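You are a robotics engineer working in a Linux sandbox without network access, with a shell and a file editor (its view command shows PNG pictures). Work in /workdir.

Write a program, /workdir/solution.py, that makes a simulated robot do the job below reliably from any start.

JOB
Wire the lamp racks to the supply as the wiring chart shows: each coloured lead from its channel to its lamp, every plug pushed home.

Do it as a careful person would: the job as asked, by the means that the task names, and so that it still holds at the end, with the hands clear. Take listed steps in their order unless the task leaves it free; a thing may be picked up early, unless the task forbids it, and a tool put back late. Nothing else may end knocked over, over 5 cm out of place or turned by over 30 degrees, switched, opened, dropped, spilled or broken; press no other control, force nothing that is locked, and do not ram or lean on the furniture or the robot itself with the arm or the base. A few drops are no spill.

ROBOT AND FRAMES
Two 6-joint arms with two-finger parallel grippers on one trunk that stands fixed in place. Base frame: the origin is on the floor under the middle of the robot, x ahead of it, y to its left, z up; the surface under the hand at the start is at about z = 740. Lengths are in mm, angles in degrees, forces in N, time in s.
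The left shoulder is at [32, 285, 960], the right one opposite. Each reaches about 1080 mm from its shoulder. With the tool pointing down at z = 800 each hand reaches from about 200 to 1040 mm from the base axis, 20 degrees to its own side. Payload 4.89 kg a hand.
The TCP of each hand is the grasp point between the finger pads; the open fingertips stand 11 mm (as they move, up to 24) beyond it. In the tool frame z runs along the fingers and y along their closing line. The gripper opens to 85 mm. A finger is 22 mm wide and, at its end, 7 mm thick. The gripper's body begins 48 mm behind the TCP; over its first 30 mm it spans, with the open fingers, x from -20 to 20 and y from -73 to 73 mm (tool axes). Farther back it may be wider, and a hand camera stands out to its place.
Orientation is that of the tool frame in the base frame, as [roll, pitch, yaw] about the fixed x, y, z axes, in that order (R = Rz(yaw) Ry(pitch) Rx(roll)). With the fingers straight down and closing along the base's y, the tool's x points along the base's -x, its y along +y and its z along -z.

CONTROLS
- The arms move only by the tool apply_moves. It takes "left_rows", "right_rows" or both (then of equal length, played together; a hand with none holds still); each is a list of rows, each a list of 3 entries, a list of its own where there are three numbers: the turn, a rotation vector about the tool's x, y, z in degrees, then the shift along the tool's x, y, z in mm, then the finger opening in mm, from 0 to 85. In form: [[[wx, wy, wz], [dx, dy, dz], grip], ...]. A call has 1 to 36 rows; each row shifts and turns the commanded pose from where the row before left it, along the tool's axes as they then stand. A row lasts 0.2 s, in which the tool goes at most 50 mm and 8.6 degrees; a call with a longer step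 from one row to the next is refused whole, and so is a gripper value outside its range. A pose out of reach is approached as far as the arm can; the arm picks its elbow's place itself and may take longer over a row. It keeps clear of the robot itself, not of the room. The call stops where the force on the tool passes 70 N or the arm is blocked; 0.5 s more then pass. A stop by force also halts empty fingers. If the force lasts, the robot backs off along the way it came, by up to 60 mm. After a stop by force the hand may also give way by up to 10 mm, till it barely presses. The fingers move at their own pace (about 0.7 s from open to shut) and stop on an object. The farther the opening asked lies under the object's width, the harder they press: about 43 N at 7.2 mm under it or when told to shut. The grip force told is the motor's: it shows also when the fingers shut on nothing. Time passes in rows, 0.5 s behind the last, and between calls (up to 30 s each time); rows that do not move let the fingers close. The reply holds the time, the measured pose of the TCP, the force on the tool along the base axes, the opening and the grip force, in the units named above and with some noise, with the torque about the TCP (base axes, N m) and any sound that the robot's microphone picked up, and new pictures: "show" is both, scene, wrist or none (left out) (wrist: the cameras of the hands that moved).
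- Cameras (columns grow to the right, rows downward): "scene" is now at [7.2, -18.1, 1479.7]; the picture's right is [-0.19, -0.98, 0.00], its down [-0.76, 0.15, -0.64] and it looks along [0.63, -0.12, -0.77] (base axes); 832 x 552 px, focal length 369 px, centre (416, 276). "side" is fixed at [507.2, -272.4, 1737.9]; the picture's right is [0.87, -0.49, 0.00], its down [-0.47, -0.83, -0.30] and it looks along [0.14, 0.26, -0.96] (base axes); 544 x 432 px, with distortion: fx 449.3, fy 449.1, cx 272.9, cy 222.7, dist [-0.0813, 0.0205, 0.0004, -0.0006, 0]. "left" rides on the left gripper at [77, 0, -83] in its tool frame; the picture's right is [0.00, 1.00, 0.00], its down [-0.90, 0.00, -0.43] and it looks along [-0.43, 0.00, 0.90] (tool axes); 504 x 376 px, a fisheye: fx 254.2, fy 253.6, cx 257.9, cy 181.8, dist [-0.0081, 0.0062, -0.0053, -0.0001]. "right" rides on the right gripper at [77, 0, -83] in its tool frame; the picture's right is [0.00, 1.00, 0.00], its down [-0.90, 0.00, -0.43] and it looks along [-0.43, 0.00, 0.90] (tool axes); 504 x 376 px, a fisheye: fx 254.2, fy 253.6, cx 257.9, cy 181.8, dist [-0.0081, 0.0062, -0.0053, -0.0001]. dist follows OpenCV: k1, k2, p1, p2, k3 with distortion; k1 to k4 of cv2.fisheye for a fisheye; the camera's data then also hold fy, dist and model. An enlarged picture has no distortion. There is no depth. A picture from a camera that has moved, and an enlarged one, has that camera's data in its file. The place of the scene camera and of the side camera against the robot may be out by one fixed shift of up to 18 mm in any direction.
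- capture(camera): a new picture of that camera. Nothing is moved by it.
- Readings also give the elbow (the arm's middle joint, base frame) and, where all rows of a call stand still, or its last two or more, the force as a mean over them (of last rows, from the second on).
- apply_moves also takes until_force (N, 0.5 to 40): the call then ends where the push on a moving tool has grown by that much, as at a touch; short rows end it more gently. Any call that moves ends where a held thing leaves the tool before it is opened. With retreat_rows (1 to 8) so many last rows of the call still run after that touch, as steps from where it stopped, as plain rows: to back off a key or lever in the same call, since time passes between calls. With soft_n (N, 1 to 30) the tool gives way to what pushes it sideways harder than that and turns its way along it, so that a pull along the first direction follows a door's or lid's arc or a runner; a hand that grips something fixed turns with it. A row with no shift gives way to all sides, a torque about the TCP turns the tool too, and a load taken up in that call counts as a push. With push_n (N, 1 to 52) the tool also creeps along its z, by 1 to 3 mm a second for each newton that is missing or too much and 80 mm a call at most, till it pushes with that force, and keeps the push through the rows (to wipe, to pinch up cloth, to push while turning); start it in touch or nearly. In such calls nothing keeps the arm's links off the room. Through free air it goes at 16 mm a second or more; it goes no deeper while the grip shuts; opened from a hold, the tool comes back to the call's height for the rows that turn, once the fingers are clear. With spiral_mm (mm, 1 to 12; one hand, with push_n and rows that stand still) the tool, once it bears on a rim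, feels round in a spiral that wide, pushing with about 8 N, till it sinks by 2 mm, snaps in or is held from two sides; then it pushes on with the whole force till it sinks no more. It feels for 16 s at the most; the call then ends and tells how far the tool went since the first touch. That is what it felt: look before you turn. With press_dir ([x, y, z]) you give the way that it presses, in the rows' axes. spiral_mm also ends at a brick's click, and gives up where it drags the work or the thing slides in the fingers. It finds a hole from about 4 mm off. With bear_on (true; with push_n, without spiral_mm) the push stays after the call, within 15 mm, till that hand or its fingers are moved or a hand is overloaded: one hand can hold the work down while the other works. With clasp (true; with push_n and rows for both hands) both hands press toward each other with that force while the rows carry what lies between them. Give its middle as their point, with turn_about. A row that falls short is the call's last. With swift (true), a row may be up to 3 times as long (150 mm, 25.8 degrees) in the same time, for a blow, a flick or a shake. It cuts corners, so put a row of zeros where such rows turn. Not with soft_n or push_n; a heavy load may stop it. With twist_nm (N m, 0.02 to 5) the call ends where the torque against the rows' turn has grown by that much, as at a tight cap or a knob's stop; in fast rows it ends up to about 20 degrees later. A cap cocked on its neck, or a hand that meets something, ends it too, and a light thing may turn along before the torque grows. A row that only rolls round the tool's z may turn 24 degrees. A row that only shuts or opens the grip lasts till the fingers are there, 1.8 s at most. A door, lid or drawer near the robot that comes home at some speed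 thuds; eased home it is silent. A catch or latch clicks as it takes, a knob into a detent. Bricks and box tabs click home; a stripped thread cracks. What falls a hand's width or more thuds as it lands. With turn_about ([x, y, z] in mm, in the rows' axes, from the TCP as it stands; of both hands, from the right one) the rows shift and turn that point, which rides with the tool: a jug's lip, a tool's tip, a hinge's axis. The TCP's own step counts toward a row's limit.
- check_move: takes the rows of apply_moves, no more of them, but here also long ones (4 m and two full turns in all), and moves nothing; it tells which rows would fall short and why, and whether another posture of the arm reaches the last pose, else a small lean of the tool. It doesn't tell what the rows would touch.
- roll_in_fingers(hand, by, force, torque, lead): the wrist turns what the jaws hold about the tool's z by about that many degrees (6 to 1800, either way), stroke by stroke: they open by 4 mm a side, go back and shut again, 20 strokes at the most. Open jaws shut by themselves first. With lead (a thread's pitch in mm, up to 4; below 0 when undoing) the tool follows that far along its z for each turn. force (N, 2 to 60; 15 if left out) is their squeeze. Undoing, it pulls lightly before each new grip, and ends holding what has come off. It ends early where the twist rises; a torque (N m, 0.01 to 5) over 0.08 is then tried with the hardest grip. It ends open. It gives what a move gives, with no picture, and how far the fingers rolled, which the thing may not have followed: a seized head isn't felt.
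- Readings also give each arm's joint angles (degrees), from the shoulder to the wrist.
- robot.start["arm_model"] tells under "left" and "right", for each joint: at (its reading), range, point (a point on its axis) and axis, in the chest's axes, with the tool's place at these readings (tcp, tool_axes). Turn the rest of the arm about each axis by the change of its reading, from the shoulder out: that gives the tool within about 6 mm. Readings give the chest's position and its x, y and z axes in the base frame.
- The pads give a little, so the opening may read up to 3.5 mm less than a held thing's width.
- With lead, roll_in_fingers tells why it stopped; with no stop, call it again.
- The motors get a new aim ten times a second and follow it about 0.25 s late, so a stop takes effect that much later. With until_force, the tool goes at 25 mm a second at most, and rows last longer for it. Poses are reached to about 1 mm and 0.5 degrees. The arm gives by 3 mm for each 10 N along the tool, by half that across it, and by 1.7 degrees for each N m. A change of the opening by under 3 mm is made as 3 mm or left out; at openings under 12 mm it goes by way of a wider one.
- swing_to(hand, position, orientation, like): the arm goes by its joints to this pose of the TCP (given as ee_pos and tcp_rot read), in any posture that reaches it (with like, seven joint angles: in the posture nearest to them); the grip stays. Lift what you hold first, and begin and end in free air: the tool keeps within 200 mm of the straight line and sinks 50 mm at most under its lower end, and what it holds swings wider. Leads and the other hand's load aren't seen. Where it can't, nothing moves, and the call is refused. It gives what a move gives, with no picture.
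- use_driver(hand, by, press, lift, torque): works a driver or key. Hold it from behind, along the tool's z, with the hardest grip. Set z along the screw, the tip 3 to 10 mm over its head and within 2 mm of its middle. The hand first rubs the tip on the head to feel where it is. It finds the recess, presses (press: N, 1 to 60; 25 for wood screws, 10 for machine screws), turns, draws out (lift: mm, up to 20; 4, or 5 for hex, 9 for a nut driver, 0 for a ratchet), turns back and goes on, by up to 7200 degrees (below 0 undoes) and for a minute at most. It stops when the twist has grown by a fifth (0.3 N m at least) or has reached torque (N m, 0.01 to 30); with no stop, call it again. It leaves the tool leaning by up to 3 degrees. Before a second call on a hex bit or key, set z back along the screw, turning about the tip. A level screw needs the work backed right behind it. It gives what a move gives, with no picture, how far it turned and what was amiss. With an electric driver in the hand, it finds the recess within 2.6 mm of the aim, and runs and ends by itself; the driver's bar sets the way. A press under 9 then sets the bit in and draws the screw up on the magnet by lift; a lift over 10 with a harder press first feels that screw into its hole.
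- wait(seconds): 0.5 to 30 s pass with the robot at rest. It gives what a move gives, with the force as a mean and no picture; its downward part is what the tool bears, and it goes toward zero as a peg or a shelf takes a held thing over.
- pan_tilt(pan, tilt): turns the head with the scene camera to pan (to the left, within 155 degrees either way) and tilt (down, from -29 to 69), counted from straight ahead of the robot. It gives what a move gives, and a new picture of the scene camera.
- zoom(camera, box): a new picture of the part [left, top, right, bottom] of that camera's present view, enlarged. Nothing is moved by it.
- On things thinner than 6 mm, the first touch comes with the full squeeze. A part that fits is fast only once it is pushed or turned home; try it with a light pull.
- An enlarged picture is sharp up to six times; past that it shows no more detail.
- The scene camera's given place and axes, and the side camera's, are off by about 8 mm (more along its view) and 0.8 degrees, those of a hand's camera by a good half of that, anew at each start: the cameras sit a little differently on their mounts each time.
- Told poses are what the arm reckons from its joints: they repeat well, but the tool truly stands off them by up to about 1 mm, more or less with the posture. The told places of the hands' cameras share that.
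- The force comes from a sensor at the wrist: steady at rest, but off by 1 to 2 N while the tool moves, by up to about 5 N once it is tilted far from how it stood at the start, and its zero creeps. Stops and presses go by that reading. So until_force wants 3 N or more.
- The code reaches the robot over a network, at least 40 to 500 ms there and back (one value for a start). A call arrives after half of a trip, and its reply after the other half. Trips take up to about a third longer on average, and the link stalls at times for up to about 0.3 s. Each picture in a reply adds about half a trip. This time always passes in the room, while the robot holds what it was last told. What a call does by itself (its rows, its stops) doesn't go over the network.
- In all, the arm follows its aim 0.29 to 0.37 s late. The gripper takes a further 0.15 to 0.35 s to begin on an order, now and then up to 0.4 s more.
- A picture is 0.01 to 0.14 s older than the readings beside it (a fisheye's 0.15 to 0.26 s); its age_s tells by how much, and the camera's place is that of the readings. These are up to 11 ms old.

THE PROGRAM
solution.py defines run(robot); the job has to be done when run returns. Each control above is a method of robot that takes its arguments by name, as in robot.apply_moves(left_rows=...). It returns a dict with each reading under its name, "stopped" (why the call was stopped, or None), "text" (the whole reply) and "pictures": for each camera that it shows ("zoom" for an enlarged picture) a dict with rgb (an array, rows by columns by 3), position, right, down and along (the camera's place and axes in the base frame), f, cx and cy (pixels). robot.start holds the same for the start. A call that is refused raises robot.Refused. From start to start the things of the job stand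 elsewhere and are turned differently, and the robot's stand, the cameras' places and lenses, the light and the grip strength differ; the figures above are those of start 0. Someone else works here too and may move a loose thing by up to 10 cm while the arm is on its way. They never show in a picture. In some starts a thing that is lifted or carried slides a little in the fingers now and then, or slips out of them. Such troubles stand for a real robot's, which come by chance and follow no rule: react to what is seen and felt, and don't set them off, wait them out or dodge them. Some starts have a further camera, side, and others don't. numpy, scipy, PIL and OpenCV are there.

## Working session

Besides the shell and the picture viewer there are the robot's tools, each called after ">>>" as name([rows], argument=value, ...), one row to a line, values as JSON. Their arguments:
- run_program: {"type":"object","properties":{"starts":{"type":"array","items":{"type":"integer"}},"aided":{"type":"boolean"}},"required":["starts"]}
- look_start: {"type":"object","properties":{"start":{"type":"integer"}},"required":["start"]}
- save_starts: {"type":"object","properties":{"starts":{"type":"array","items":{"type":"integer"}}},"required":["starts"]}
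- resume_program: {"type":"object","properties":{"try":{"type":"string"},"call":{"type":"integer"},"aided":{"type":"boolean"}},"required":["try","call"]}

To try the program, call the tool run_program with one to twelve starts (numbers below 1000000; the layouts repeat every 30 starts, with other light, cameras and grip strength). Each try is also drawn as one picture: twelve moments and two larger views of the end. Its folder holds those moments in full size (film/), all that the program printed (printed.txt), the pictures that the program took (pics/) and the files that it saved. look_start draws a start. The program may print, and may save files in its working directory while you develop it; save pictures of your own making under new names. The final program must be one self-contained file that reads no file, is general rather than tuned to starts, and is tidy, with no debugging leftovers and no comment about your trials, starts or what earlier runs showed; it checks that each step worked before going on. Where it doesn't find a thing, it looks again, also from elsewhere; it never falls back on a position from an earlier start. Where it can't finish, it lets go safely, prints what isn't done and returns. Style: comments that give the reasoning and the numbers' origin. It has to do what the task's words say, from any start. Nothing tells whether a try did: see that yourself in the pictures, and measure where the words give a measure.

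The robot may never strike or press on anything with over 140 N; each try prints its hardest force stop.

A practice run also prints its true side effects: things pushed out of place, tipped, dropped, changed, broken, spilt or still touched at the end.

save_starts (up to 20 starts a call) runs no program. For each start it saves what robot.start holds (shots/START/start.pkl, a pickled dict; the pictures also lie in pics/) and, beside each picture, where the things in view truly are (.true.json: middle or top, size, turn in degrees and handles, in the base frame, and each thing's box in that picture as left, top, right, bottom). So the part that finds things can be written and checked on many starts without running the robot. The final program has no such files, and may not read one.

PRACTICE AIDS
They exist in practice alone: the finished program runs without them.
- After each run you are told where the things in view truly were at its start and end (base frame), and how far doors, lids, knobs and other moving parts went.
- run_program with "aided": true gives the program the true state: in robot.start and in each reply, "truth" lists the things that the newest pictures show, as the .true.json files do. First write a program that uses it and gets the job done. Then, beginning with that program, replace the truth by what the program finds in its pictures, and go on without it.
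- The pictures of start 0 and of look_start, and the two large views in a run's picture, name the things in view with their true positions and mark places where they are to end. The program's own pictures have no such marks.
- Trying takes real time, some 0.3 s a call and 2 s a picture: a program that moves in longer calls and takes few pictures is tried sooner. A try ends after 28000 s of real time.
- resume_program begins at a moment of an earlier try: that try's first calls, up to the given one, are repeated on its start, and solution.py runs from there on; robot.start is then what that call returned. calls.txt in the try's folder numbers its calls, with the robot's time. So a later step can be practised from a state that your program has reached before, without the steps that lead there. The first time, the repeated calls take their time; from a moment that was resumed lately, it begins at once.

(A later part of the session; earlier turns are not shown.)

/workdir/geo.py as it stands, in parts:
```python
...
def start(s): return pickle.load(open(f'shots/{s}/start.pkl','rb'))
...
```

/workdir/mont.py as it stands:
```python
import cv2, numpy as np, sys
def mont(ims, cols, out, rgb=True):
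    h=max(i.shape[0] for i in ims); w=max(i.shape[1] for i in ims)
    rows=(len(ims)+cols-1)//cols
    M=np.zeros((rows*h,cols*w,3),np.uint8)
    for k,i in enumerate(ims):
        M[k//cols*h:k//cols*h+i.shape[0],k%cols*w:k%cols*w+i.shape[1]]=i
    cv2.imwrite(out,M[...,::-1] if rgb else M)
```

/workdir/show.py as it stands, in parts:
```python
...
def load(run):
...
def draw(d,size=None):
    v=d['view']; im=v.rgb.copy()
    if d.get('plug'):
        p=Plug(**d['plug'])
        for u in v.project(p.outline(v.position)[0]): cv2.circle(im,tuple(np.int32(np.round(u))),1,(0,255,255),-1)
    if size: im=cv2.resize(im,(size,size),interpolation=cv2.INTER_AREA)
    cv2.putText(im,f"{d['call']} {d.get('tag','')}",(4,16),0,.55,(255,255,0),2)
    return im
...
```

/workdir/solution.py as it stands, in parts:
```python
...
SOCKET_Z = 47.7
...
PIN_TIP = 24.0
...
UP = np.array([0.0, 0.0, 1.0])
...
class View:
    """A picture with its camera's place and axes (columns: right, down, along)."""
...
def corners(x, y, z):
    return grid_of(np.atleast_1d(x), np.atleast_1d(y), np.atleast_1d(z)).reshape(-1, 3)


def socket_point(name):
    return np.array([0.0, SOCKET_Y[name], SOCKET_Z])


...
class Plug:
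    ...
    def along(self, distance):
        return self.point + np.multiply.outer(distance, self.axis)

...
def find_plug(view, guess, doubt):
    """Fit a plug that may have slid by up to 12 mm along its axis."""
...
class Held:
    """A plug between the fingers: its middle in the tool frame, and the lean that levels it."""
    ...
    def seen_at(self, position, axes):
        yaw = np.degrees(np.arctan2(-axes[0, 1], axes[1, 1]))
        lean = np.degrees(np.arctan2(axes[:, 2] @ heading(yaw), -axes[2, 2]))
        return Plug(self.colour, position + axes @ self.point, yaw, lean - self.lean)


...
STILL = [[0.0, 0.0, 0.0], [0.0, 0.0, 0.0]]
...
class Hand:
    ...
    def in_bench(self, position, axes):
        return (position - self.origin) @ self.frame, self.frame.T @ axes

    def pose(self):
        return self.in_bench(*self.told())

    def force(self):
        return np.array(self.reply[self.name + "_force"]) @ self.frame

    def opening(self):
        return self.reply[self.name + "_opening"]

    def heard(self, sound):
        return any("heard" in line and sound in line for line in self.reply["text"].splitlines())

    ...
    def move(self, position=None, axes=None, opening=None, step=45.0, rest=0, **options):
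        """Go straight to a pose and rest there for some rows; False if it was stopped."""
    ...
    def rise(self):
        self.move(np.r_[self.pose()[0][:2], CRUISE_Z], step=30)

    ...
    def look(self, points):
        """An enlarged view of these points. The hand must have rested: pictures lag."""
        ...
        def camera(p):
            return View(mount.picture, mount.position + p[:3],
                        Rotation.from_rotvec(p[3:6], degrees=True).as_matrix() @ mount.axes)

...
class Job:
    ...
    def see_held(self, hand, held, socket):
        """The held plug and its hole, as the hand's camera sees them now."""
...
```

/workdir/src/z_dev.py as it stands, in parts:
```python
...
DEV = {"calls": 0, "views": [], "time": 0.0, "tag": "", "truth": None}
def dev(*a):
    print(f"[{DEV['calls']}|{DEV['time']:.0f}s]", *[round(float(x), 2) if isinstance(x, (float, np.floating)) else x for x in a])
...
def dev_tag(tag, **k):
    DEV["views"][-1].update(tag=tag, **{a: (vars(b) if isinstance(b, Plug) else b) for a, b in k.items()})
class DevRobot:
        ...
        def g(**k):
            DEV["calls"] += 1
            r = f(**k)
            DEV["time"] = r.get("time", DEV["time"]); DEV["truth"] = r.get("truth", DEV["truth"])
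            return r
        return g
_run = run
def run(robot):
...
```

>>> run_program(starts=[0,15,4], aided=true)

```text
start 0: the program ran to its end; ended at 732 s after 337 calls; force stops 2, the hardest at 121 N; side effects: none; picture: runs/011_start0/film.png
truly, at the start (base frame, mm): red lead middle [582.0, 110.0, 745.0]; red plug middle [700.0, 126.0, 746.0], turned -92.0 degrees; red plug middle [687.0, 71.0, 747.0], turned -100.0 degrees; yellow lead middle [532.0, 176.0, 743.0]; yellow plug middle [620.0, 251.0, 746.0], turned -64.0 degrees; yellow plug middle [645.0, 201.0, 746.0], turned -64.0 degrees; blue lead middle [624.0, 40.0, 743.0]; blue plug middle [733.0, 7.0, 746.0], turned -125.0 degrees; blue plug middle [707.0, -44.0, 746.0], turned -121.0 degrees; green lead middle [612.0, -257.0, 743.0]; green plug middle [717.0, -210.0, 746.0], turned -80.0 degrees; green plug middle [727.0, -266.0, 746.0], turned -80.0 degrees; white lead middle [533.0, -129.0, 743.0]; white plug middle [632.0, -71.0, 746.0], turned -74.0 degrees; white plug middle [648.0, -124.0, 746.0], turned -74.0 degrees; black lead middle [553.0, -338.0, 743.0]
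truly, at the end (base frame, mm): red lead middle [667.0, 132.0, 764.0]; red plug middle [766.0, 235.0, 788.0], turned -89.0 degrees; red plug middle [766.0, 40.0, 788.0], turned -90.0 degrees; yellow lead middle [659.0, 60.0, 767.0]; yellow plug middle [766.0, 125.0, 788.0], turned -90.0 degrees; yellow plug middle [766.0, -4.0, 788.0], turned -90.0 degrees; blue lead middle [684.0, 95.0, 772.0]; blue plug middle [766.0, 180.0, 788.0], turned -91.0 degrees; blue plug middle [766.0, -47.0, 788.0], turned -92.0 degrees; green lead middle [674.0, -207.0, 779.0]; green plug middle [765.0, -92.0, 787.0], turned -91.0 degrees; green plug middle [764.0, -265.0, 788.0], turned -90.0 degrees; white lead middle [673.0, -254.0, 775.0]; white plug middle [766.0, -136.0, 788.0], turned -90.0 degrees; white plug middle [766.0, -375.0, 788.0], turned -90.0 degrees; black lead middle [661.0, -259.0, 768.0]
16.29 0.12 0.91
[281|606s] grip 12.9 [0.5 0.  0.5]
[285|618s] before [-4.2  0.  21.3] moved [-0.1  0.5  0.2] -0.12 -0.31 0.71 hole [ 0.   0.5 -0.5] 0.93
[287|626s]    move r [-22.  -65.9  67.6] aim [-10.3 -66.   67.7] F [-2.9 -0.7 -0.1] op 12.9 ASTRAY {'until_force': 28} st 25 (right hand): F changed by as much as was asked; the c ['heard: snap']
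[287|626s] pushed 28 [14.2  0.  -1. ] True
[292|635s]    move r [ -99.  -171.7  258.9] aim [ -96.8 -170.4  260. ] F [0.2 0.5 0.1] op 85.1 ASTRAY {}  []
[293|635s]   option white F [-50.5 -75.2] 18 1.0 None 150
[293|635s] ===== white F
[296|639s] close [-50.6 -74.7   6.5] 18.29 [1.0, 0.71]
[296|639s] grips [] tows [0, 2, 4] tries 0
[296|639s] tow [-87.6 -86.8   6.5] 16.29 to [-109.  -196.     6.5]
[300|649s]    move r [-87.5 -86.4  24.4] aim [-87.6 -86.8  19.5] F [0.2 0.6 0.5] op 14.4  {'until_force': 3} st 10 (right hand): F changed by as much as was asked; the c []
[300|649s] touch 0.9 lean 0 run_in 0.0 cost 0.0
[304|660s] towed 2.2
[307|666s]    move r [-110.7 -176.9  186.5] aim [-110. -170.  260.] F [ 14.    3.7 -20.8] op 31.4 ASTRAY {} st 3 (right hand): F passed its limit at 86 N (the readings  []
[308|668s]    move r [ -93.7 -166.3  198.3] aim [ -96.8 -170.4  260. ] F [ 10.1   2.  -21. ] op 42.9 ASTRAY {} st 3 (right hand): F passed its limit at 121 N (the readings []
[309|668s]   option white F [-110.  -233.5] -108 1.0 (0, 12, 0) -190
[309|668s] ===== white F
[311|674s]    move r [-124.1 -268.2  149.2] aim [-121.6 -267.8  140. ] F [-0.1 -0.  -0.3] op 84.7 ASTRAY {}  []
[312|674s] close [-125.  -236.2    6.5] -59.97 [0.89, 0.58]
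[312|674s] grips [(16, 12, -25), (26, 22, -25), (41, 12, -15), (51, 22, -15)] tows [71, 97, 116] tries 0
[316|684s]    move r [-140.9 -207.4   25.5] aim [-141.5 -207.6   21.3] F [0.8 0.3 1. ] op 20.0  {'until_force': 3} st 11 (right hand): F changed by as much as was asked; the c []
[316|684s] touch 0.22 lean 12 run_in -25 cost 15.7
[319|688s] down [-124.7 -235.9    6.7] -59.42 -1.61 0.83
[320|690s] grip 12.9 [0.3 0.6 0. ]
[325|705s] before [-3.6 -0.  21.3] moved [-0.5  0.5  0. ] -0.74 0.81 0.76 hole [ 0.   0.3 -0.3] 0.92
[327|713s]    move r [ -21.7 -304.9   68.1] aim [ -10.1 -304.8   67.2] F [-0.6 -0.3 -1.1] op 12.9 ASTRAY {'until_force': 28} st 24 (right hand): F changed by as much as was asked; the c ['heard: snap']
[327|713s] pushed 28 [13.2 -0.5 -0.8] True
[332|724s]    move l [-106.9  170.5  256.8] aim [-104.   171.2  260. ] F [ 0.4 -1.2  0. ] op 85.1 ASTRAY {}  []
plugged 12

start 15: the program ran to its end; ended at 705 s after 344 calls; force stops 2, the hardest at 125 N; side effects: none; picture: runs/011_start15/film.png
truly, at the start (base frame, mm): red lead middle [388.0, 173.0, 746.0]; red plug middle [501.0, 140.0, 747.0], turned -112.0 degrees; red plug middle [470.0, 96.0, 746.0], turned -121.0 degrees; yellow lead middle [420.0, 190.0, 744.0]; yellow plug middle [514.0, 256.0, 746.0], turned -70.0 degrees; yellow plug middle [536.0, 204.0, 746.0], turned -68.0 degrees; blue lead middle [487.0, -110.0, 743.0]; blue plug middle [587.0, -44.0, 746.0], turned -69.0 degrees; blue plug middle [598.0, -102.0, 746.0], turned -68.0 degrees; green lead middle [412.0, -184.0, 744.0]; green plug middle [519.0, -213.0, 746.0], turned -118.0 degrees; green plug middle [501.0, -262.0, 746.0], turned -119.0 degrees; white lead middle [395.0, -112.0,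 745.0]; white plug middle [519.0, -119.0, 747.0], turned -100.0 degrees; white plug middle [489.0, -154.0, 747.0], turned -95.0 degrees; black lead middle [311.0, -299.0, 741.0]
truly, at the end (base frame, mm): red lead middle [540.0, 115.0, 782.0]; red plug middle [615.0, 234.0, 788.0], turned 93.0 degrees; red plug middle [616.0, 40.0, 788.0], turned 89.0 degrees; yellow lead middle [510.0, 56.0, 773.0]; yellow plug middle [615.0, 125.0, 789.0], turned -90.0 degrees; yellow plug middle [615.0, -4.0, 788.0], turned -91.0 degrees; blue lead middle [521.0, 58.0, 780.0]; blue plug middle [610.0, 175.0, 783.0], turned -74.0 degrees; blue plug middle [615.0, -49.0, 788.0], turned -88.0 degrees; green lead middle [514.0, -177.0, 765.0]; green plug middle [616.0, -92.0, 788.0], turned -90.0 degrees; green plug middle [616.0, -265.0, 788.0], turned -90.0 degrees; white lead middle [523.0, -255.0, 767.0]; white plug middle [616.0, -137.0, 787.0], turned -89.0 degrees; white plug middle [616.0, -375.0, 788.0], turned -91.0 degrees; black lead middle [572.0, -185.0, 786.0]
|596s]    move r [-20.8 -21.7  67.7] aim [-13.1 -21.5  70.7] F [-22.4  -1.5  -1.9] op 13.0  {'until_force': 36}  ['heard: snap']
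[288|596s] pushed 36 [16.6  0.2 -3.5] True
[289|598s]    move r [-20.8 -21.7  67.7] aim [-13.1 -21.5  70.7] F [0.  0.1 0.2] op 19.4 ASTRAY {}  []
[294|606s]   option red 1 [-85.2 140.2] -32 0.98 (0, 12, 0) -215
[295|608s]    move r [-104.8 -167.8  260.3] aim [-108.1 -168.   260. ] F [-0.4  0.4 -0.3] op 85.3 ASTRAY {}  []
[296|608s]   option green D [-125.2 -204.8] -58 0.97 (0, 12, 0) -175
[296|608s] ===== red 1
[299|612s] close [-85.  139.7   6.4] -33.27 [1.0, 0.68]
[299|612s] grips [(0, 12, 0), (6, 12, -15), (6, 12, 15), (10, 12, -25)] tows [0, 2, 4] tries 0
[303|622s]    move l [-91.  144.9  26. ] aim [-91.7 144.1  21.3] F [ 0.4 -0.7  0.9] op 20.5  {'until_force': 3} st 8 (left hand): F changed by as much as was asked; the com []
[303|622s] touch 0.76 lean 12 run_in 0 cost 0.0
[305|623s] down [-85.2 139.5   5.9] -32.97 0.71 0.99
[306|625s] grip 13.0 [ 0.2 -0.5  1.1]
[310|634s] before [-4.   0.  21.7] moved [-0.2 -0.6 -0.2] 0.15 -1.43 0.76 hole [ 0.  -0.3 -0.6] 0.94
[312|642s]    move l [-21.8 110.4  69.1] aim [ -9.9 110.2  69. ] F [-3.7 -0.8  0.7] op 13.0 ASTRAY {'until_force': 28} st 26 (left hand): F changed by as much as was asked; the co ['heard: snap']
[312|642s] pushed 28 [13.7 -0.9 -0.1] True
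[318|652s]   option green D [-125.  -205.5] -58 0.98 (0, 12, 0) -175
[318|652s] ===== green D
[321|658s] close [-125.7 -206.     6.4] -56.61 [1.0, 0.68]
[321|658s] grips [(0, 12, 0), (6, 12, 15), (10, 12, 25), (10, 22, 0)] tows [16, 18, 20] tries 0
[325|667s]    move r [-130.4 -201.4   26.3] aim [-130.1 -199.3   21.3] F [0.1 0.9 0. ] op 20.5  {'until_force': 3} st 9 (right hand): F changed by as much as was asked; the co []
[325|667s] touch 0.98 lean 12 run_in 0 cost 0.0
[327|669s] down [-125.5 -205.9    6.3] -56.38 -1.1 0.95
[328|671s] grip 13.0 [ 0.5  0.6 -0.3]
[332|681s] before [-3.7  0.  21.3] moved [-0.5 -0.   0.2] 0.24 0.36 0.66 hole [ 0.   0.3 -0.8] 0.94
[334|688s]    move r [ -22.5 -194.9   67.8] aim [ -10.  -194.8   67.3] F [-3.8  0.3  2.8] op 13.0 ASTRAY {'until_force': 28} st 22 (right hand): F changed by as much as was asked; the c ['heard: snap']
[334|688s] pushed 28 [12.  -0.5  1. ] True
[339|698s]    move l [-107.2  173.3  256.3] aim [-103.3  173.9  260. ] F [-0.7 -0.3  0. ] op 85.3 ASTRAY {}  []
[342|702s]    move r [-111.  -168.   257.8] aim [-108.1 -168.   260. ] F [-0.4  0.1 -0.7] op 85.3 ASTRAY {}  []
plugged 12

start 4: the program ran to its end; ended at 1018 s after 468 calls; force stops 1, the hardest at 105 N; side effects: none; picture: runs/011_start4/film.png
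truly, at the start (base frame, mm): red lead middle [659.0, 252.0, 744.0]; red plug middle [783.0, 248.0, 746.0], turned -97.0 degrees; red plug middle [751.0, 199.0, 746.0], turned -100.0 degrees; yellow lead middle [665.0, 313.0, 743.0]; yellow plug middle [773.0, 355.0, 746.0], turned -83.0 degrees; yellow plug middle [780.0, 299.0, 746.0], turned -83.0 degrees; blue lead middle [652.0, 137.0, 743.0]; blue plug middle [765.0, 127.0, 746.0], turned -109.0 degrees; blue plug middle [750.0, 74.0, 746.0], turned -111.0 degrees; green lead middle [621.0, -156.0, 743.0]; green plug middle [734.0, -136.0, 746.0], turned -95.0 degrees; green plug middle [730.0, -192.0, 746.0], turned -95.0 degrees; white lead middle [595.0, -34.0, 743.0]; white plug middle [694.0, 25.0, 746.0], turned -74.0 degrees; white plug middle [710.0, -29.0, 746.0], turned -74.0 degrees; black lead middle [649.0, -264.0, 743.0]
truly, at the end (base frame, mm): red lead middle [715.0, 244.0, 767.0]; red plug middle [812.0, 334.0, 787.0], turned -87.0 degrees; red plug middle [815.0, 140.0, 788.0], turned -92.0 degrees; yellow lead middle [714.0, 219.0, 752.0]; yellow plug middle [790.0, 327.0, 747.0], turned -66.0 degrees; yellow plug middle [812.0, 97.0, 785.0], turned -95.0 degrees; blue lead middle [720.0, 167.0, 764.0]; blue plug middle [816.0, 280.0, 788.0], turned -90.0 degrees; blue plug middle [812.0, 52.0, 785.0], turned -90.0 degrees; green lead middle [740.0, -73.0, 757.0]; green plug middle [810.0, 5.0, 786.0], turned -82.0 degrees; green plug middle [781.0, 14.0, 747.0], turned -30.0 degrees; white lead middle [725.0, -150.0, 764.0]; white plug middle [816.0, -37.0, 787.0], turned -89.0 degrees; white plug middle [816.0, -275.0, 788.0], turned -92.0 degrees; black lead middle [731.0, -127.0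, 787.0]
 [-106.1  169.3  260. ] F [ 0.8 -0.3 -0.1] op 85.2 ASTRAY {}  []
[416|915s]   option yellow C [-35.5 304.2] 26 0.94 None 936
[418|918s]   option green 4 [-50.8 -17.5] 52 0.87 None 1050
[418|918s] ===== yellow C
[421|924s] close [-36.8 305.2   6.5] 24.57 [0.74, 0.63]
[421|924s] grips [] tows [112, 114, 118] tries 2
[421|924s] tow [-147.   260.9    6.5] 22.57 to [-85.  341.    6.5]
[425|934s]    move l [-147.   261.4   24.1] aim [-147.   260.9   19.5] F [0.7 0.1 0.5] op 14.4  {'until_force': 3} st 11 (left hand): F changed by as much as was asked; the co []
[425|934s] touch 0.62 lean 0 run_in 0.0 cost 112.0
[428|940s]    move l [-150.   259.4   26.7] aim [-170.1  251.3   27.6] F [4.3 1.5 0.5] op 3.1 ASTRAY {'until_force': 7.0} st 4 (left hand): F changed by as much as was asked; the com []
[428|940s] towed 3.1
[429|942s]    move l [-151.   259.2   24.7] aim [-150.   259.4   26.7] F [0.7 0.1 0.5] op 17.3 ASTRAY {}  []
[433|947s]   option yellow C [-38.  302.2] 24 0.91 None 1088
[435|951s]   option green 4 [-49.8 -16.8] 50 0.88 None 1050
[435|951s] ===== green 4
[438|958s] close [-51.  -17.1   6.5] 56.26 [0.89, 0.66]
[438|958s] grips [] tows [35, 61, 97] tries 3
[438|958s] tow [ -83.2 -108.4    6.5] 86.26 to [-85.  -17.    6.5]
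[442|966s]    move r [ -84.  -108.    30.9] aim [ -83.2 -108.4   19.5] F [-0.2 -0.2  3.5] op 14.4 ASTRAY {'until_force': 3} st 4 (right hand): F changed by as much as was asked; the co []
[442|966s] touch 7.39 lean 0 run_in 0.0 cost 35.0
[442|966s] towed 14.4
[447|976s]   option yellow C [-37.8 302.2] 26 0.92 None 1088
[448|979s]    move r [ -98.3 -173.9  258.1] aim [ -98.9 -172.2  260. ] F [ 0.6 -0.3  0.6] op 85.2 ASTRAY {}  []
[449|979s]   option green 4 [-48.8 -14.8] 60 0.82 None 1203
[449|979s] ===== yellow C
[452|985s] close [-39.6 302.4   6.5] 23.54 [0.68, 0.66]
[452|985s] grips [] tows [108, 113, 116] tries 3
[452|985s] tow [-150.1  258.4    6.5] 19.54 to [-85.  341.    6.5]
[456|995s]    move l [-150.4  258.    24. ] aim [-150.1  258.4   19.5] F [-0.1  0.   0.8] op 15.1  {'until_force': 3} st 10 (left hand): F changed by as much as was asked; the co []
[456|995s] touch 0.52 lean 0 run_in 0.0 cost 108.0
[459|1000s]    move l [-153.8  256.6   26.9] aim [-173.6  250.1   27.5] F [3.7 1.1 1. ] op 3.1 ASTRAY {'until_force': 7.0} st 4 (left hand): F changed by as much as was asked; the com []
[459|1000s] towed 3.1
[466|1014s]    move r [-100.1 -170.5  259.5] aim [ -98.9 -172.2  260. ] F [ 0.4 -0.2  0.4] op 85.2 ASTRAY {}  []
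plugged 7
```

```bash
cd /workdir; cat > lg.sh <<'E'
#!/bin/bash
# lg.sh RUN [from to]
f=$(ls -d runs/$1* | tail -1)/printed.txt
sed -E "s/F changed by as much as was asked; the co?m?m?a?n?/asked/; s/'until_force': //; s/ \((left|right) hand\)//; s/ +/ /g; s/ \[\]$//; s/\[ /[/g" $f | awk -v a=${2:-0} -v b=${3:-99999} '{n=substr($1,2)+0; if(n>=a&&n<=b) print}' | grep -v "{3} st.*asked" | cut -c1-${W:-170}
E
chmod +x lg.sh; for s in 0 15 4; do echo == $s; ./lg.sh 011_start$s | grep -B4 -A1 "passed its limit"; done; echo; for s in 0 15 4; do echo == $s; ./lg.sh 011_start$s | grep -E "pushed|=====" | sed -E 's/\[[0-9]+\|[0-9]+s\] //' | tr '\n' ' ' | sed 's/=====/\n/g; s/pushed//g'; echo; done
```

```text
== 0
[296|639s] grips [] tows [0, 2, 4] tries 0
[296|639s] tow [-87.6 -86.8 6.5] 16.29 to [-109. -196. 6.5]
[300|649s] touch 0.9 lean 0 run_in 0.0 cost 0.0
[304|660s] towed 2.2
[307|666s] move r [-110.7 -176.9 186.5] aim [-110. -170. 260.] F [14. 3.7 -20.8] op 31.4 ASTRAY {} st 3: F passed its limit at 86 N (the readings
[308|668s] move r [-93.7 -166.3 198.3] aim [-96.8 -170.4 260. ] F [10.1 2. -21. ] op 42.9 ASTRAY {} st 3: F passed its limit at 121 N (the readings
[309|668s] option white F [-110. -233.5] -108 1.0 (0, 12, 0) -190
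== 15
[254|522s] tow [-81.9 176.1 6.5] -31.35 to [-96. 173. 6.5]
[258|531s] touch 1.04 lean 0 run_in 0.0 cost 6.0
[262|539s] towed 2.9
[264|543s] move l [-141.8 172.2 132.8] aim [-149.5 172.1 140. ] F [29.6 -4.1 -22.5] op 17.3 ASTRAY {}
[265|544s] move l [-121.4 170.6 165.8] aim [-110. 170. 260.] F [21.7 -3.9 -17.8] op 51.5 ASTRAY {} st 3: F passed its limit at 125 N (the readings
[266|545s] move l [-105.3 170.3 188.2] aim [-103.3 173.9 260. ] F [23.1 -13.3 -35.8] op 56.9 ASTRAY {} st 4: F passed its limit at 119 N (the readings
[268|549s] move r [-109.8 -167.1 258.8] aim [-108.1 -168. 260. ] F [-0.4 -0.1 -0.2] op 85.3 ASTRAY {}
== 4
[333|737s] touch 0.52 lean 0 run_in 0.0 cost 102.0
[337|748s] move l [-171.8 280.6 28. ] aim [-204.7 347.7 27.1] F [4.4 -2.3 0.7] op 3.6 ASTRAY {7.0} st 15: asked
[337|748s] towed 3.6
[339|752s] move l [-164.2 281.5 133.3] aim [-171.9 280.7 140. ] F [32.5 0.8 -20.7] op 18.5 ASTRAY {}
[340|754s] move l [-125.9 211.9 215.1] aim [-110. 170. 260.] F [-0.5 -1.7 2. ] op 84.5 ASTRAY {} st 4: F passed its limit at 105 N (the readings
[341|755s] move l [-104.7 172.7 257. ] aim [-106.1 169.3 260. ] F [0.7 0.5 0. ] op 85.2 ASTRAY {}

== 0

 blue B  10 [8. 0.9 -0.5] False  14 [9.5 0.7 -0.4] False  18 [12.8 0.7 -0.5] True 
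 blue 3  28 [14. 0.5 0. ] True 
 green 4  28 [12.9 -0.1 -1.1] True 
 green D  28 [13.8 0.1 0.8] True 
 red A  28 [13.1 -0. -0.2] True 
 black 6  10 [13.8 0.3 1. ] True 
 black E  28 [14. -0.3 -0.2] True 
 red 1  28 [14.2 -0. -0.6] True 
 yellow 2  28 [14.4 0.3 0.5] True 
 yellow C  28 [12.4 -1.1 -0.4] True 
 white 5  28 [14.2 0. -1. ] True 
 white F 
 white F  28 [13.2 -0.5 -0.8] True 
== 15

 blue B  10 [5.5 -0.1 0. ] False  14 [6.4 -0.1 0.6] False  18 [13.1 -0.1 0.6] True 
 blue 3  28 [13.9 -0.1 1.1] True 
 yellow 2  28 [14.3 -0.2 -0.3] True 
 yellow C  28 [14.6 0.6 -0.6] True 
 white F  28 [13.1 0.5 0.6] True 
 white 5  10 [11. -0.6 -0.2] False  14 [13.5 -0.4 -0.1] True 
 black 6  28 [14. 0.6 0.8] True 
 black E  28 [13.6 -0.7 -0.5] True 
 red A  28 [14.4 -0.1 -2.7] True 
 red 1 
 green 4  28 [9.4 0.3 -0.6] False  36 [16.6 0.2 -3.5] True 
 red 1  28 [13.7 -0.9 -0.1] True 
 green D  28 [12. -0.5 1. ] True 
== 4

 red A  10 [12.7 0.1 -0.4] True 
 red 1  28 [14.2 0.4 -0.4] True 
 yellow 2  28 [16.8 0.8 0.3] False  36 [17.6 0.7 0.4] False 
 black 6  28 [17.2 1.8 1.3] True 
 black E  28 [15.2 0.1 0.6] True 
 green 4  28 [10.4 -0.2 -0.1] False  36 [14.2 -0.6 0.4] False 
 blue 3  28 [15.9 -0.5 -0.3] False  36 [16. -0.8 -0.4] False 
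 green 4 
 green 4 
 white F  28 [17.9 0.6 0.8] True 
 white 5 
 white 5  10 [4.6 -0.2 -0.8] False  14 [6.2 -0.2 0. ] False  18 [8. 0. -0.2] False  22 [12.1 0.1 -0.3] True 
 green D 
 green D 
 yellow C 
 blue B  28 [13.9 0.7 -0.9] True 
 yellow C 
 yellow C 
 green 4 
 yellow C 
 green 4 
 yellow C 
```

```bash
cd /workdir && ./lg.sh 011_start15 250 272; cat > t7.py <<'E'
from show import *
ims=[]
for run,calls in(('011_start0',(293,296,309,312)),('011_start15',(251,254,267,272))):
    V=load('runs/'+run); print([(d['call'],d.get('tag')) for d in V if calls[0]-5<d['call']<calls[-1]+5])
    ims+=[draw(min(V,key=lambda d:abs(d['call']-c)),450) for c in calls]
mont(ims,4,'v/a.png')
E
python3 t7.py; ls runs/011_start15/film
```

```text
[251|517s] option green 4 [-113.8 -180.8] -54 0.91 (37, 12, -25) 262
[251|517s] option green D [-124.8 -194.2] -36 0.88 (31, 12, 35) 378
[251|517s] ===== red 1
[254|522s] close [-35.8 148. 6.5] -31.35 [1.0, 0.71]
[254|522s] grips [] tows [6, 8, 10] tries 0
[254|522s] tow [-81.9 176.1 6.5] -31.35 to [-96. 173. 6.5]
[258|531s] touch 1.04 lean 0 run_in 0.0 cost 6.0
[262|539s] towed 2.9
[264|543s] move l [-141.8 172.2 132.8] aim [-149.5 172.1 140. ] F [29.6 -4.1 -22.5] op 17.3 ASTRAY {}
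[265|544s] move l [-121.4 170.6 165.8] aim [-110. 170. 260.] F [21.7 -3.9 -17.8] op 51.5 ASTRAY {} st 3: F passed its limit at 125 N (the readings
[266|545s] move l [-105.3 170.3 188.2] aim [-103.3 173.9 260. ] F [23.1 -13.3 -35.8] op 56.9 ASTRAY {} st 4: F passed its limit at 119 N (the readings
[268|549s] move r [-109.8 -167.1 258.8] aim [-108.1 -168. 260. ] F [-0.4 -0.1 -0.2] op 85.3 ASTRAY {}
[269|549s] option green 4 [-114. -180.] -54 0.91 (35, 12, -15) 256
[269|549s] option green D [-124.2 -194.5] -36 0.88 (32, 12, 35) 379
[269|549s] ===== green 4
[270|552s] move l [-200.4 592.2 293.7] aim [-199.9 590.7 280. ] F [-0.1 -0.2 -0.5] op 85.3 ASTRAY {}
[272|554s] close [-114.2 -180.9 6.5] -52.21 [1.0, 0.68, 1.0, 0.68]
[272|554s] grips [(38, 12, -25), (44, 12, 35), (48, 22, -25), (50, 12, -15)] tows [16, 18, 20] tries 0
[(293, 'over'), (296, 'close'), (309, 'over'), (312, 'close')]
[(249, 'over'), (251, 'over'), (254, 'close'), (267, 'over'), (269, 'over'), (272, 'close')]
00_0s.png
01_25s.png
02_60s.png
03_91s.png
04_117s.png
05_168s.png
06_215s.png
07_306s.png
08_390s.png
09_488s.png
10_669s.png
11_705s.png
```

View /workdir/v/a.png

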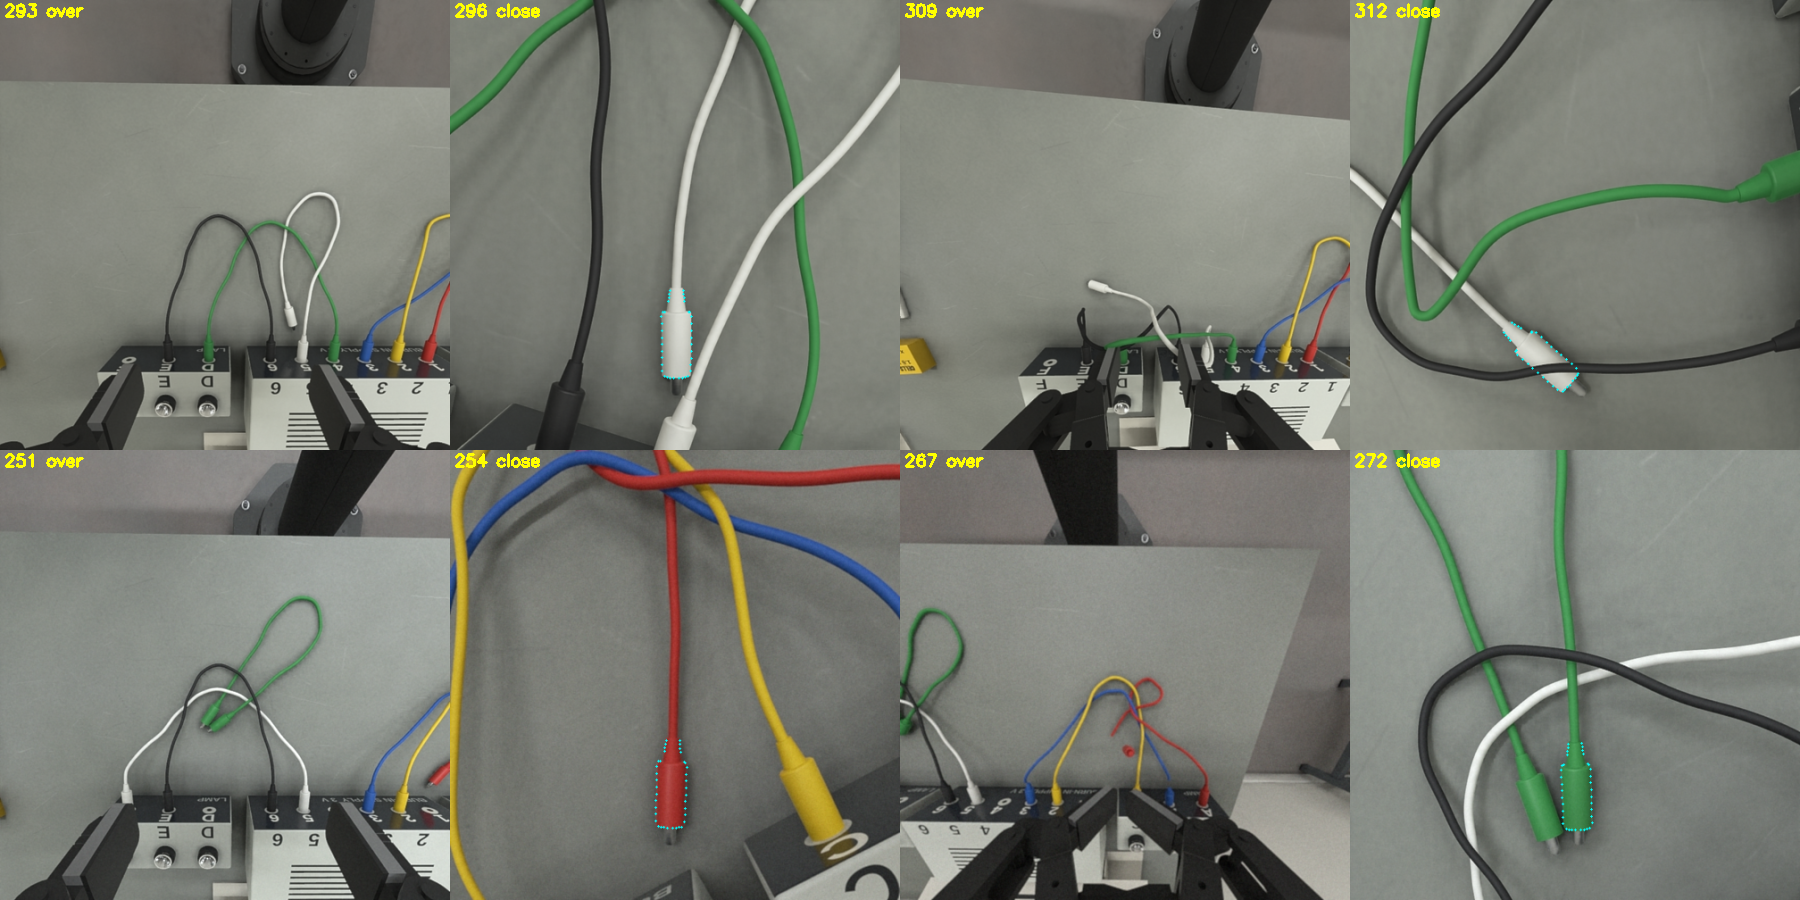

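```bash
cd /workdir && ./lg.sh 011_start4 28 215 | grep -v "option\|ASTRAY {}$"; python3 show.py 011_start4 before,down,close 78 190
```

```text
[28|52s] ===== red A
[31|59s] close [-46.7 217.9 6.4] -7.04 [1.0, 0.68]
[31|59s] grips [(0, 12, 0), (6, 12, -15), (6, 12, 15), (10, 12, -25)] tows [0, 2, 4] tries 0
[35|69s] touch 0.44 lean 12 run_in 0 cost 0.0
[37|71s] down [-46.5 217.9 5.6] -6.82 0.56 1.0
[38|73s] grip 12.7 [-0.2 0.4 -0.4]
[42|85s] before [-3.5 0. 21.5] moved [-0.2 0.1 0.2] -0.49 0.28 0.71 hole [0. 0.1 -0.8] 0.93
[44|92s] move l [-21.4 305.2 67.7] aim [-9.5 305.3 67.8] F [-1.8 0.8 -0.3] op 12.7 ASTRAY {10} st 17: asked ['heard: snap']
[44|92s] pushed 10 [12.7 0.1 -0.4] True
[52|105s] ===== red 1
[55|111s] close [-76.1 169.2 6.4] -31.44 [1.0, 0.68]
[55|111s] grips [(0, 12, 0), (6, 12, -15), (6, 12, 15), (10, 12, -25)] tows [0, 2, 4] tries 0
[59|122s] touch 0.64 lean 12 run_in 0 cost 0.0
[61|123s] down [-75.8 169.3 5.9] -31.25 0.85 1.0
[62|126s] grip 12.7 [-0.5 0.9 0.5]
[66|136s] before [-3.7 0. 21.3] moved [-0.4 0.2 0.2] 0.11 0.07 0.76 hole [0. 0. -0.8] 0.94
[68|144s] move l [-20.9 109.8 67.3] aim [-9.5 109.8 67.6] F [-4.2 2.5 0.4] op 12.7 ASTRAY {28} st 24: asked ['heard: snap']
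[68|144s] pushed 28 [14.2 0.4 -0.4] True
[76|158s] ===== yellow 2
[79|164s] close [-49.9 269.4 6.4] 6.88 [1.0, 0.68]
[79|164s] grips [(0, 12, 0), (6, 12, -15), (10, 12, -25), (10, 22, 0)] tows [0, 2, 5] tries 0
[83|174s] touch 0.64 lean 12 run_in 0 cost 0.0
[85|176s] down [-49.7 269.5 5.5] 6.98 0.74 1.0
[86|178s] grip 12.7 [0. 0.5 0. ]
[90|194s] before [-4. 0. 21.5] moved [-0.2 0.2 0.1] 0.43 0.43 0.74 hole [0. 0.2 -0.5] 0.93
[92|203s] move l [-17.9 65.8 66.6] aim [-10. 65.8 67.8] F [-4.5 1. 0.3] op 12.7 {28} st 25: asked
[92|203s] pushed 28 [16.8 0.8 0.3] False
[93|205s] pushed 36 [17.6 0.7 0.4] False
[94|207s] move l [-17.6 65.8 66.3] aim [-100. 65.7 66.7] F [-0.9 3.2 -2.3] op 12.7 ASTRAY {7.0} st 4: asked
[95|208s] move l [-17.8 65.8 66.4] aim [-17.6 65.8 37.3] F [-0.3 1.5 -1.4] op 12.7 ASTRAY {5} st 3: asked
[102|220s] ===== black 6
[105|228s] close [-66.5 -276.9 6.4] -5.93 [1.0, 0.87]
[105|228s] grips [(0, 12, 0), (6, 12, -15), (6, 12, 15), (10, 12, -25)] tows [0, 2, 4] tries 0
[109|238s] touch 0.41 lean 12 run_in 0 cost 0.0
[111|239s] down [-66.4 -276.9 6.3] -5.99 -0.81 1.0
[112|242s] grip 12.7 [0.5 0. 1.1]
[116|256s] before [-4.3 0. 21. ] moved [0.3 0.2 -0.4] 0.77 1.16 0.95 hole [0. -0.2 -0.6] 0.94
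[118|265s] move r [-20.2 -109.9 67.9] aim [-11.2 -110.8 67.2] F [-22.7 2. 5.5] op 12.7 {28} ['heard: snap']
[118|265s] pushed 28 [17.2 1.8 1.3] True
[126|278s] ===== black E
[129|285s] close [-70.9 -325.4 6.4] -49.53 [1.0, 0.76]
[129|285s] grips [(0, 12, 0), (6, 12, -15), (6, 12, 15), (10, 12, -25)] tows [0, 2, 4] tries 0
[133|295s] touch 0.51 lean 12 run_in 0 cost 0.0
[135|297s] down [-70.9 -325.5 6.7] -49.37 -0.89 0.97
[136|299s] grip 12.7 [0.7 0.4 1.3]
[140|310s] before [-3.8 -0. 20.5] moved [0.2 0.2 -0.3] 0.35 0.84 0.82 hole [0. 0.2 -0.3] 0.94
[142|318s] move r [-21. -249.9 67.1] aim [-10.5 -250.2 66.8] F [-2.5 0.5 0.1] op 12.7 ASTRAY {28} st 26: asked ['heard: snap']
[142|318s] pushed 28 [15.2 0.1 0.6] True
[150|331s] ===== green 4
[153|337s] close [-95.3 -165.8 6.5] -4.82 [1.0, 0.68]
[153|337s] grips [(0, 12, 0), (6, 12, -15), (6, 12, 15), (10, 12, -25)] tows [0, 2, 4] tries 0
[157|347s] touch 0.51 lean 12 run_in 0 cost 0.0
[159|349s] down [-95.2 -165.9 6.1] -4.53 0.07 0.97
[160|352s] grip 12.7 [0.4 0.2 1.2]
[164|365s] before [-3.3 -0. 21. ] moved [-0.1 -0. -0.1] 0.4 0.13 0.76 hole [0. 0.1 -0.5] 0.94
[166|373s] move r [-23.5 -21.2 65.7] aim [-9.6 -22. 67.5] F [-1.8 -3.1 -0.4] op 12.7 ASTRAY {28} st 22: asked
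[166|373s] pushed 28 [10.4 -0.2 -0.1] False
[167|377s] move r [-19.7 -21.6 66.2] aim [-9.6 -22. 67.5] F [-28.9 -5.1 2.5] op 12.7 ASTRAY {36}
[167|377s] pushed 36 [14.2 -0.6 0.4] False
[168|378s] move r [-20.9 -22. 66.7] aim [-100. -21.6 66.2] F [-3.6 -0.6 -0.2] op 12.7 ASTRAY {7.0} st 4: asked
[169|380s] move r [-21. -22. 66.7] aim [-20.9 -22. 37.3] F [-2.6 -0.2 0. ] op 12.7 ASTRAY {5} st 2: asked
[176|392s] ===== blue 3
[179|398s] close [-79.9 43.8 6.4] -21.14 [1.0, 0.68]
[179|398s] grips [(0, 12, 0), (6, 12, -15), (6, 12, 15), (10, 12, -25)] tows [0, 2, 4] tries 0
[183|409s] touch 0.44 lean 12 run_in 0 cost 0.0
[185|410s] down [-79.7 43.9 5.9] -21.04 0.69 1.0
[186|413s] grip 12.7 [-0.1 0.5 0. ]
[190|422s] before [-3.8 -0. 21.3] moved [-0.2 0.2 0.1] -0.41 -0.09 0.74 hole [0. 0. -0.8] 0.93
[192|430s] move l [-18.3 22.1 68.7] aim [-9.6 22.1 67.8] F [-0.9 0.3 2.5] op 12.7 {28} st 25: asked
[192|430s] pushed 28 [15.9 -0.5 -0.3] False
[193|433s] pushed 36 [16. -0.8 -0.4] False
[194|435s] move l [-19.2 21.8 68.2] aim [-100. 21.8 68.6] F [-2.5 1.2 1.2] op 12.7 ASTRAY {7.0} st 4: asked
[195|436s] move l [-19.3 21.8 68.1] aim [-19.2 21.8 37.3] F [0.1 -0.1 -0.6] op 12.7 ASTRAY {5} st 2: asked
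[202|448s] ===== green 4
[205|454s] close [-17.1 -20.4 6.5] 0.87 [0.47, 0.26]
[210|463s] ===== green 4
[213|469s] close [-71. -238.4 6.5] -40.45 [0.87, 0.63]
[213|469s] grips [(0, 12, 0), (6, 12, 15), (10, 22, 0), (16, 22, 15)] tows [28, 28, 30] tries 0
runs/011_start4 15
```

View /workdir/v/a.png

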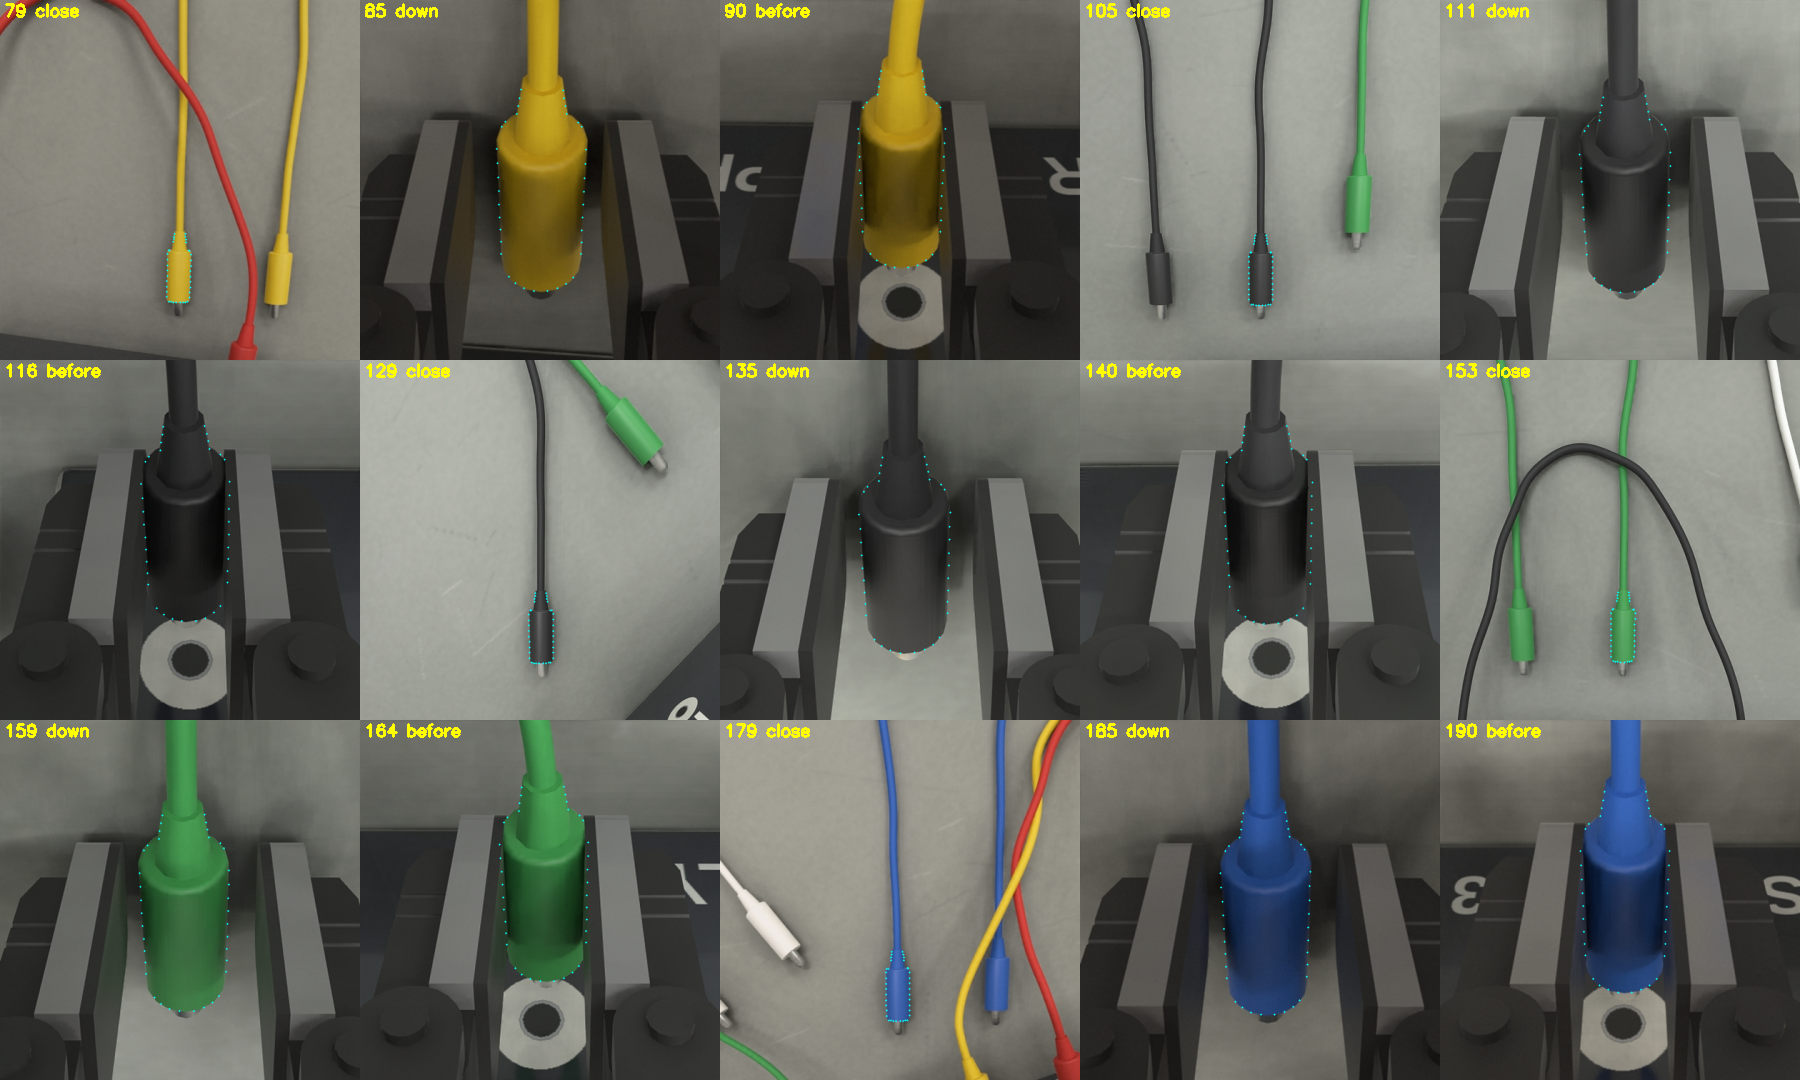

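```bash
cd /workdir
cat > build.py <<'E'
import sys,glob,pickle,base64,os
mode=sys.argv[1] if len(sys.argv)>1 else 'dev'
s=''.join(open(f).read() for f in sorted(glob.glob('src/[a-y]_*.py')))
if mode=='final': s=''.join(l for l in s.splitlines(True) if not l.rstrip().endswith('# dev')).rstrip()+'\n'
else:
    if mode in('probe','resume'):
        run=sorted(glob.glob('runs/'+sys.argv[2]+'*'))[-1]; call=int(sys.argv[3])
        V=pickle.load(open(run+'/views.pkl','rb'))
        st=None
        if os.path.exists(run+'/states.pkl'):
            S=pickle.load(open(run+'/states.pkl','rb')); k=max([c for c in S if c<=call],default=None); st=S.get(k); print('state of call',k,'of',sorted(S))
        S0=pickle.load(open('shots/0/start.pkl','rb'))
        hands={d['hand']:dict(origin=d['origin'],frame=d['frame'],cam=d['cam']) for d in V}
        meta={h:dict(S0['pictures'][h],rgb=None) for h in('left','right')}
        s+='\nimport pickle,base64\nRESUME=pickle.loads(base64.b64decode(%r))\n'%base64.b64encode(pickle.dumps(dict(hands=hands,meta=meta,state=st,call=call,mode=mode)))
        if mode=='probe': s+=open(sys.argv[4]).read()+'\n'
    else: s+='\nRESUME=None\n'
    s+='\n'+open('src/z_dev.py').read()
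compile(s,'solution.py','exec')
open('solution.py','w').write(s); print(len(s.splitlines()),'lines')
E
python3 - <<'E'
s=open('src/z_dev.py').read()
s=s[:s.index('_run = run')]+'''def dev_state(job):
    DEV.setdefault("states", {})[DEV["calls"]] = pickle.loads(pickle.dumps(dict(job={k: v for k, v in vars(job).items() if k not in ("robot", "hands")}, hands={h.name: dict(aim=h.aim, order=h.order) for h in job.hands})))
_run = run
def run(robot):
    robot = DevRobot(robot)
    try:
        if not RESUME:
            return _run(robot)
        DEV["calls"] = RESUME["call"]
        robot.start = dict(robot.start, pictures={h: dict(m, rgb=np.zeros((376, 504, 3), np.uint8)) for h, m in RESUME["meta"].items()})
        job = Job(robot)
        job.chart = dict(red=("1", "A"), yellow=("2", "C"), blue=("3", "B"), green=("4", "D"), white=("5", "F"), black=("6", "E"))
        for h in job.hands:
            d = RESUME["hands"].get(h.name)
            if d:
                h.origin, h.frame, h.camera = d["origin"], d["frame"], View(h.camera.picture, *d["cam"])
            h.order = 85.0 if h.opening() > 80 else 0.0 if robot.start[h.name + "_gripper_force"] > 10 else h.opening()
        if RESUME["state"]:
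            vars(job).update(RESUME["state"]["job"])
        if RESUME["mode"] == "probe":
            probe(job, *job.hands)
        else:
            job.wire()
    finally:
        pickle.dump(DEV["views"], open("views.pkl", "wb"))
        pickle.dump(DEV.get("states", {}), open("states.pkl", "wb"))
'''
open('src/z_dev.py','w').write(s)
E
cat > p1.py <<'E'
def look_held(hand, held, socket, tag):
    position, axes = hand.pose()
    guess = held.seen_at(position, axes)
    view = hand.look(np.vstack([guess.point + corners([-35, 35], [-20, 20], 0), socket_point(socket) + 10 * UP]))
    plug = find_plug(view, guess, (3, 1, 1.5, 2, 6))
    dev_tag(tag, plug=plug)
    return plug
def status(hand, held):
    p, a = hand.pose(); g = held.seen_at(p, a)
    return ("tip", g.along(24) - socket_point(SOCK), "yaw", g.yaw, "pitch", g.pitch, "F", np.array(hand.reply.get(hand.name + "_mean force", hand.force())), "T", np.array(hand.reply[hand.name + "_wrist_torque"]) * 1000, hand.opening(), hand.reply[hand.name + "_gripper_force"], "SNAP" if hand.heard("snap") else "")
SOCK = "2"
def probe(job, left, right):
    hand = left; held = Held("yellow", np.array([-4., 0, 21.5]), 12 - 0.74)
    hand.move(rest=2)
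    plug, hole = job.see_held(hand, held, SOCK)
    tip = plug.along(PIN_TIP)
    goal = hand.in_bench(*hand.aim)[0] + [-3 - tip[0], hole[1] - tip[1], SOCKET_Z - tip[2]]
    hand.move(goal, step=3)
    for k in range(16):
        hand.reply = hand.robot.apply_moves(left_rows=[[[0, 0, 0], (hand.aim[1].T @ [1.5, 0, 0]).tolist(), 0]] + [STILL + [0]] * 3)
        dev(k, *status(hand, held))
        if k in (4, 7, 10, 13):
            p = look_held(hand, held, SOCK, "push"); dev("   seen tip", p.along(24) - socket_point(SOCK), p.yaw, p.pitch, p.score)
E
python3 build.py probe 011_start4 89 p1.py
```

```text
1180 lines
```

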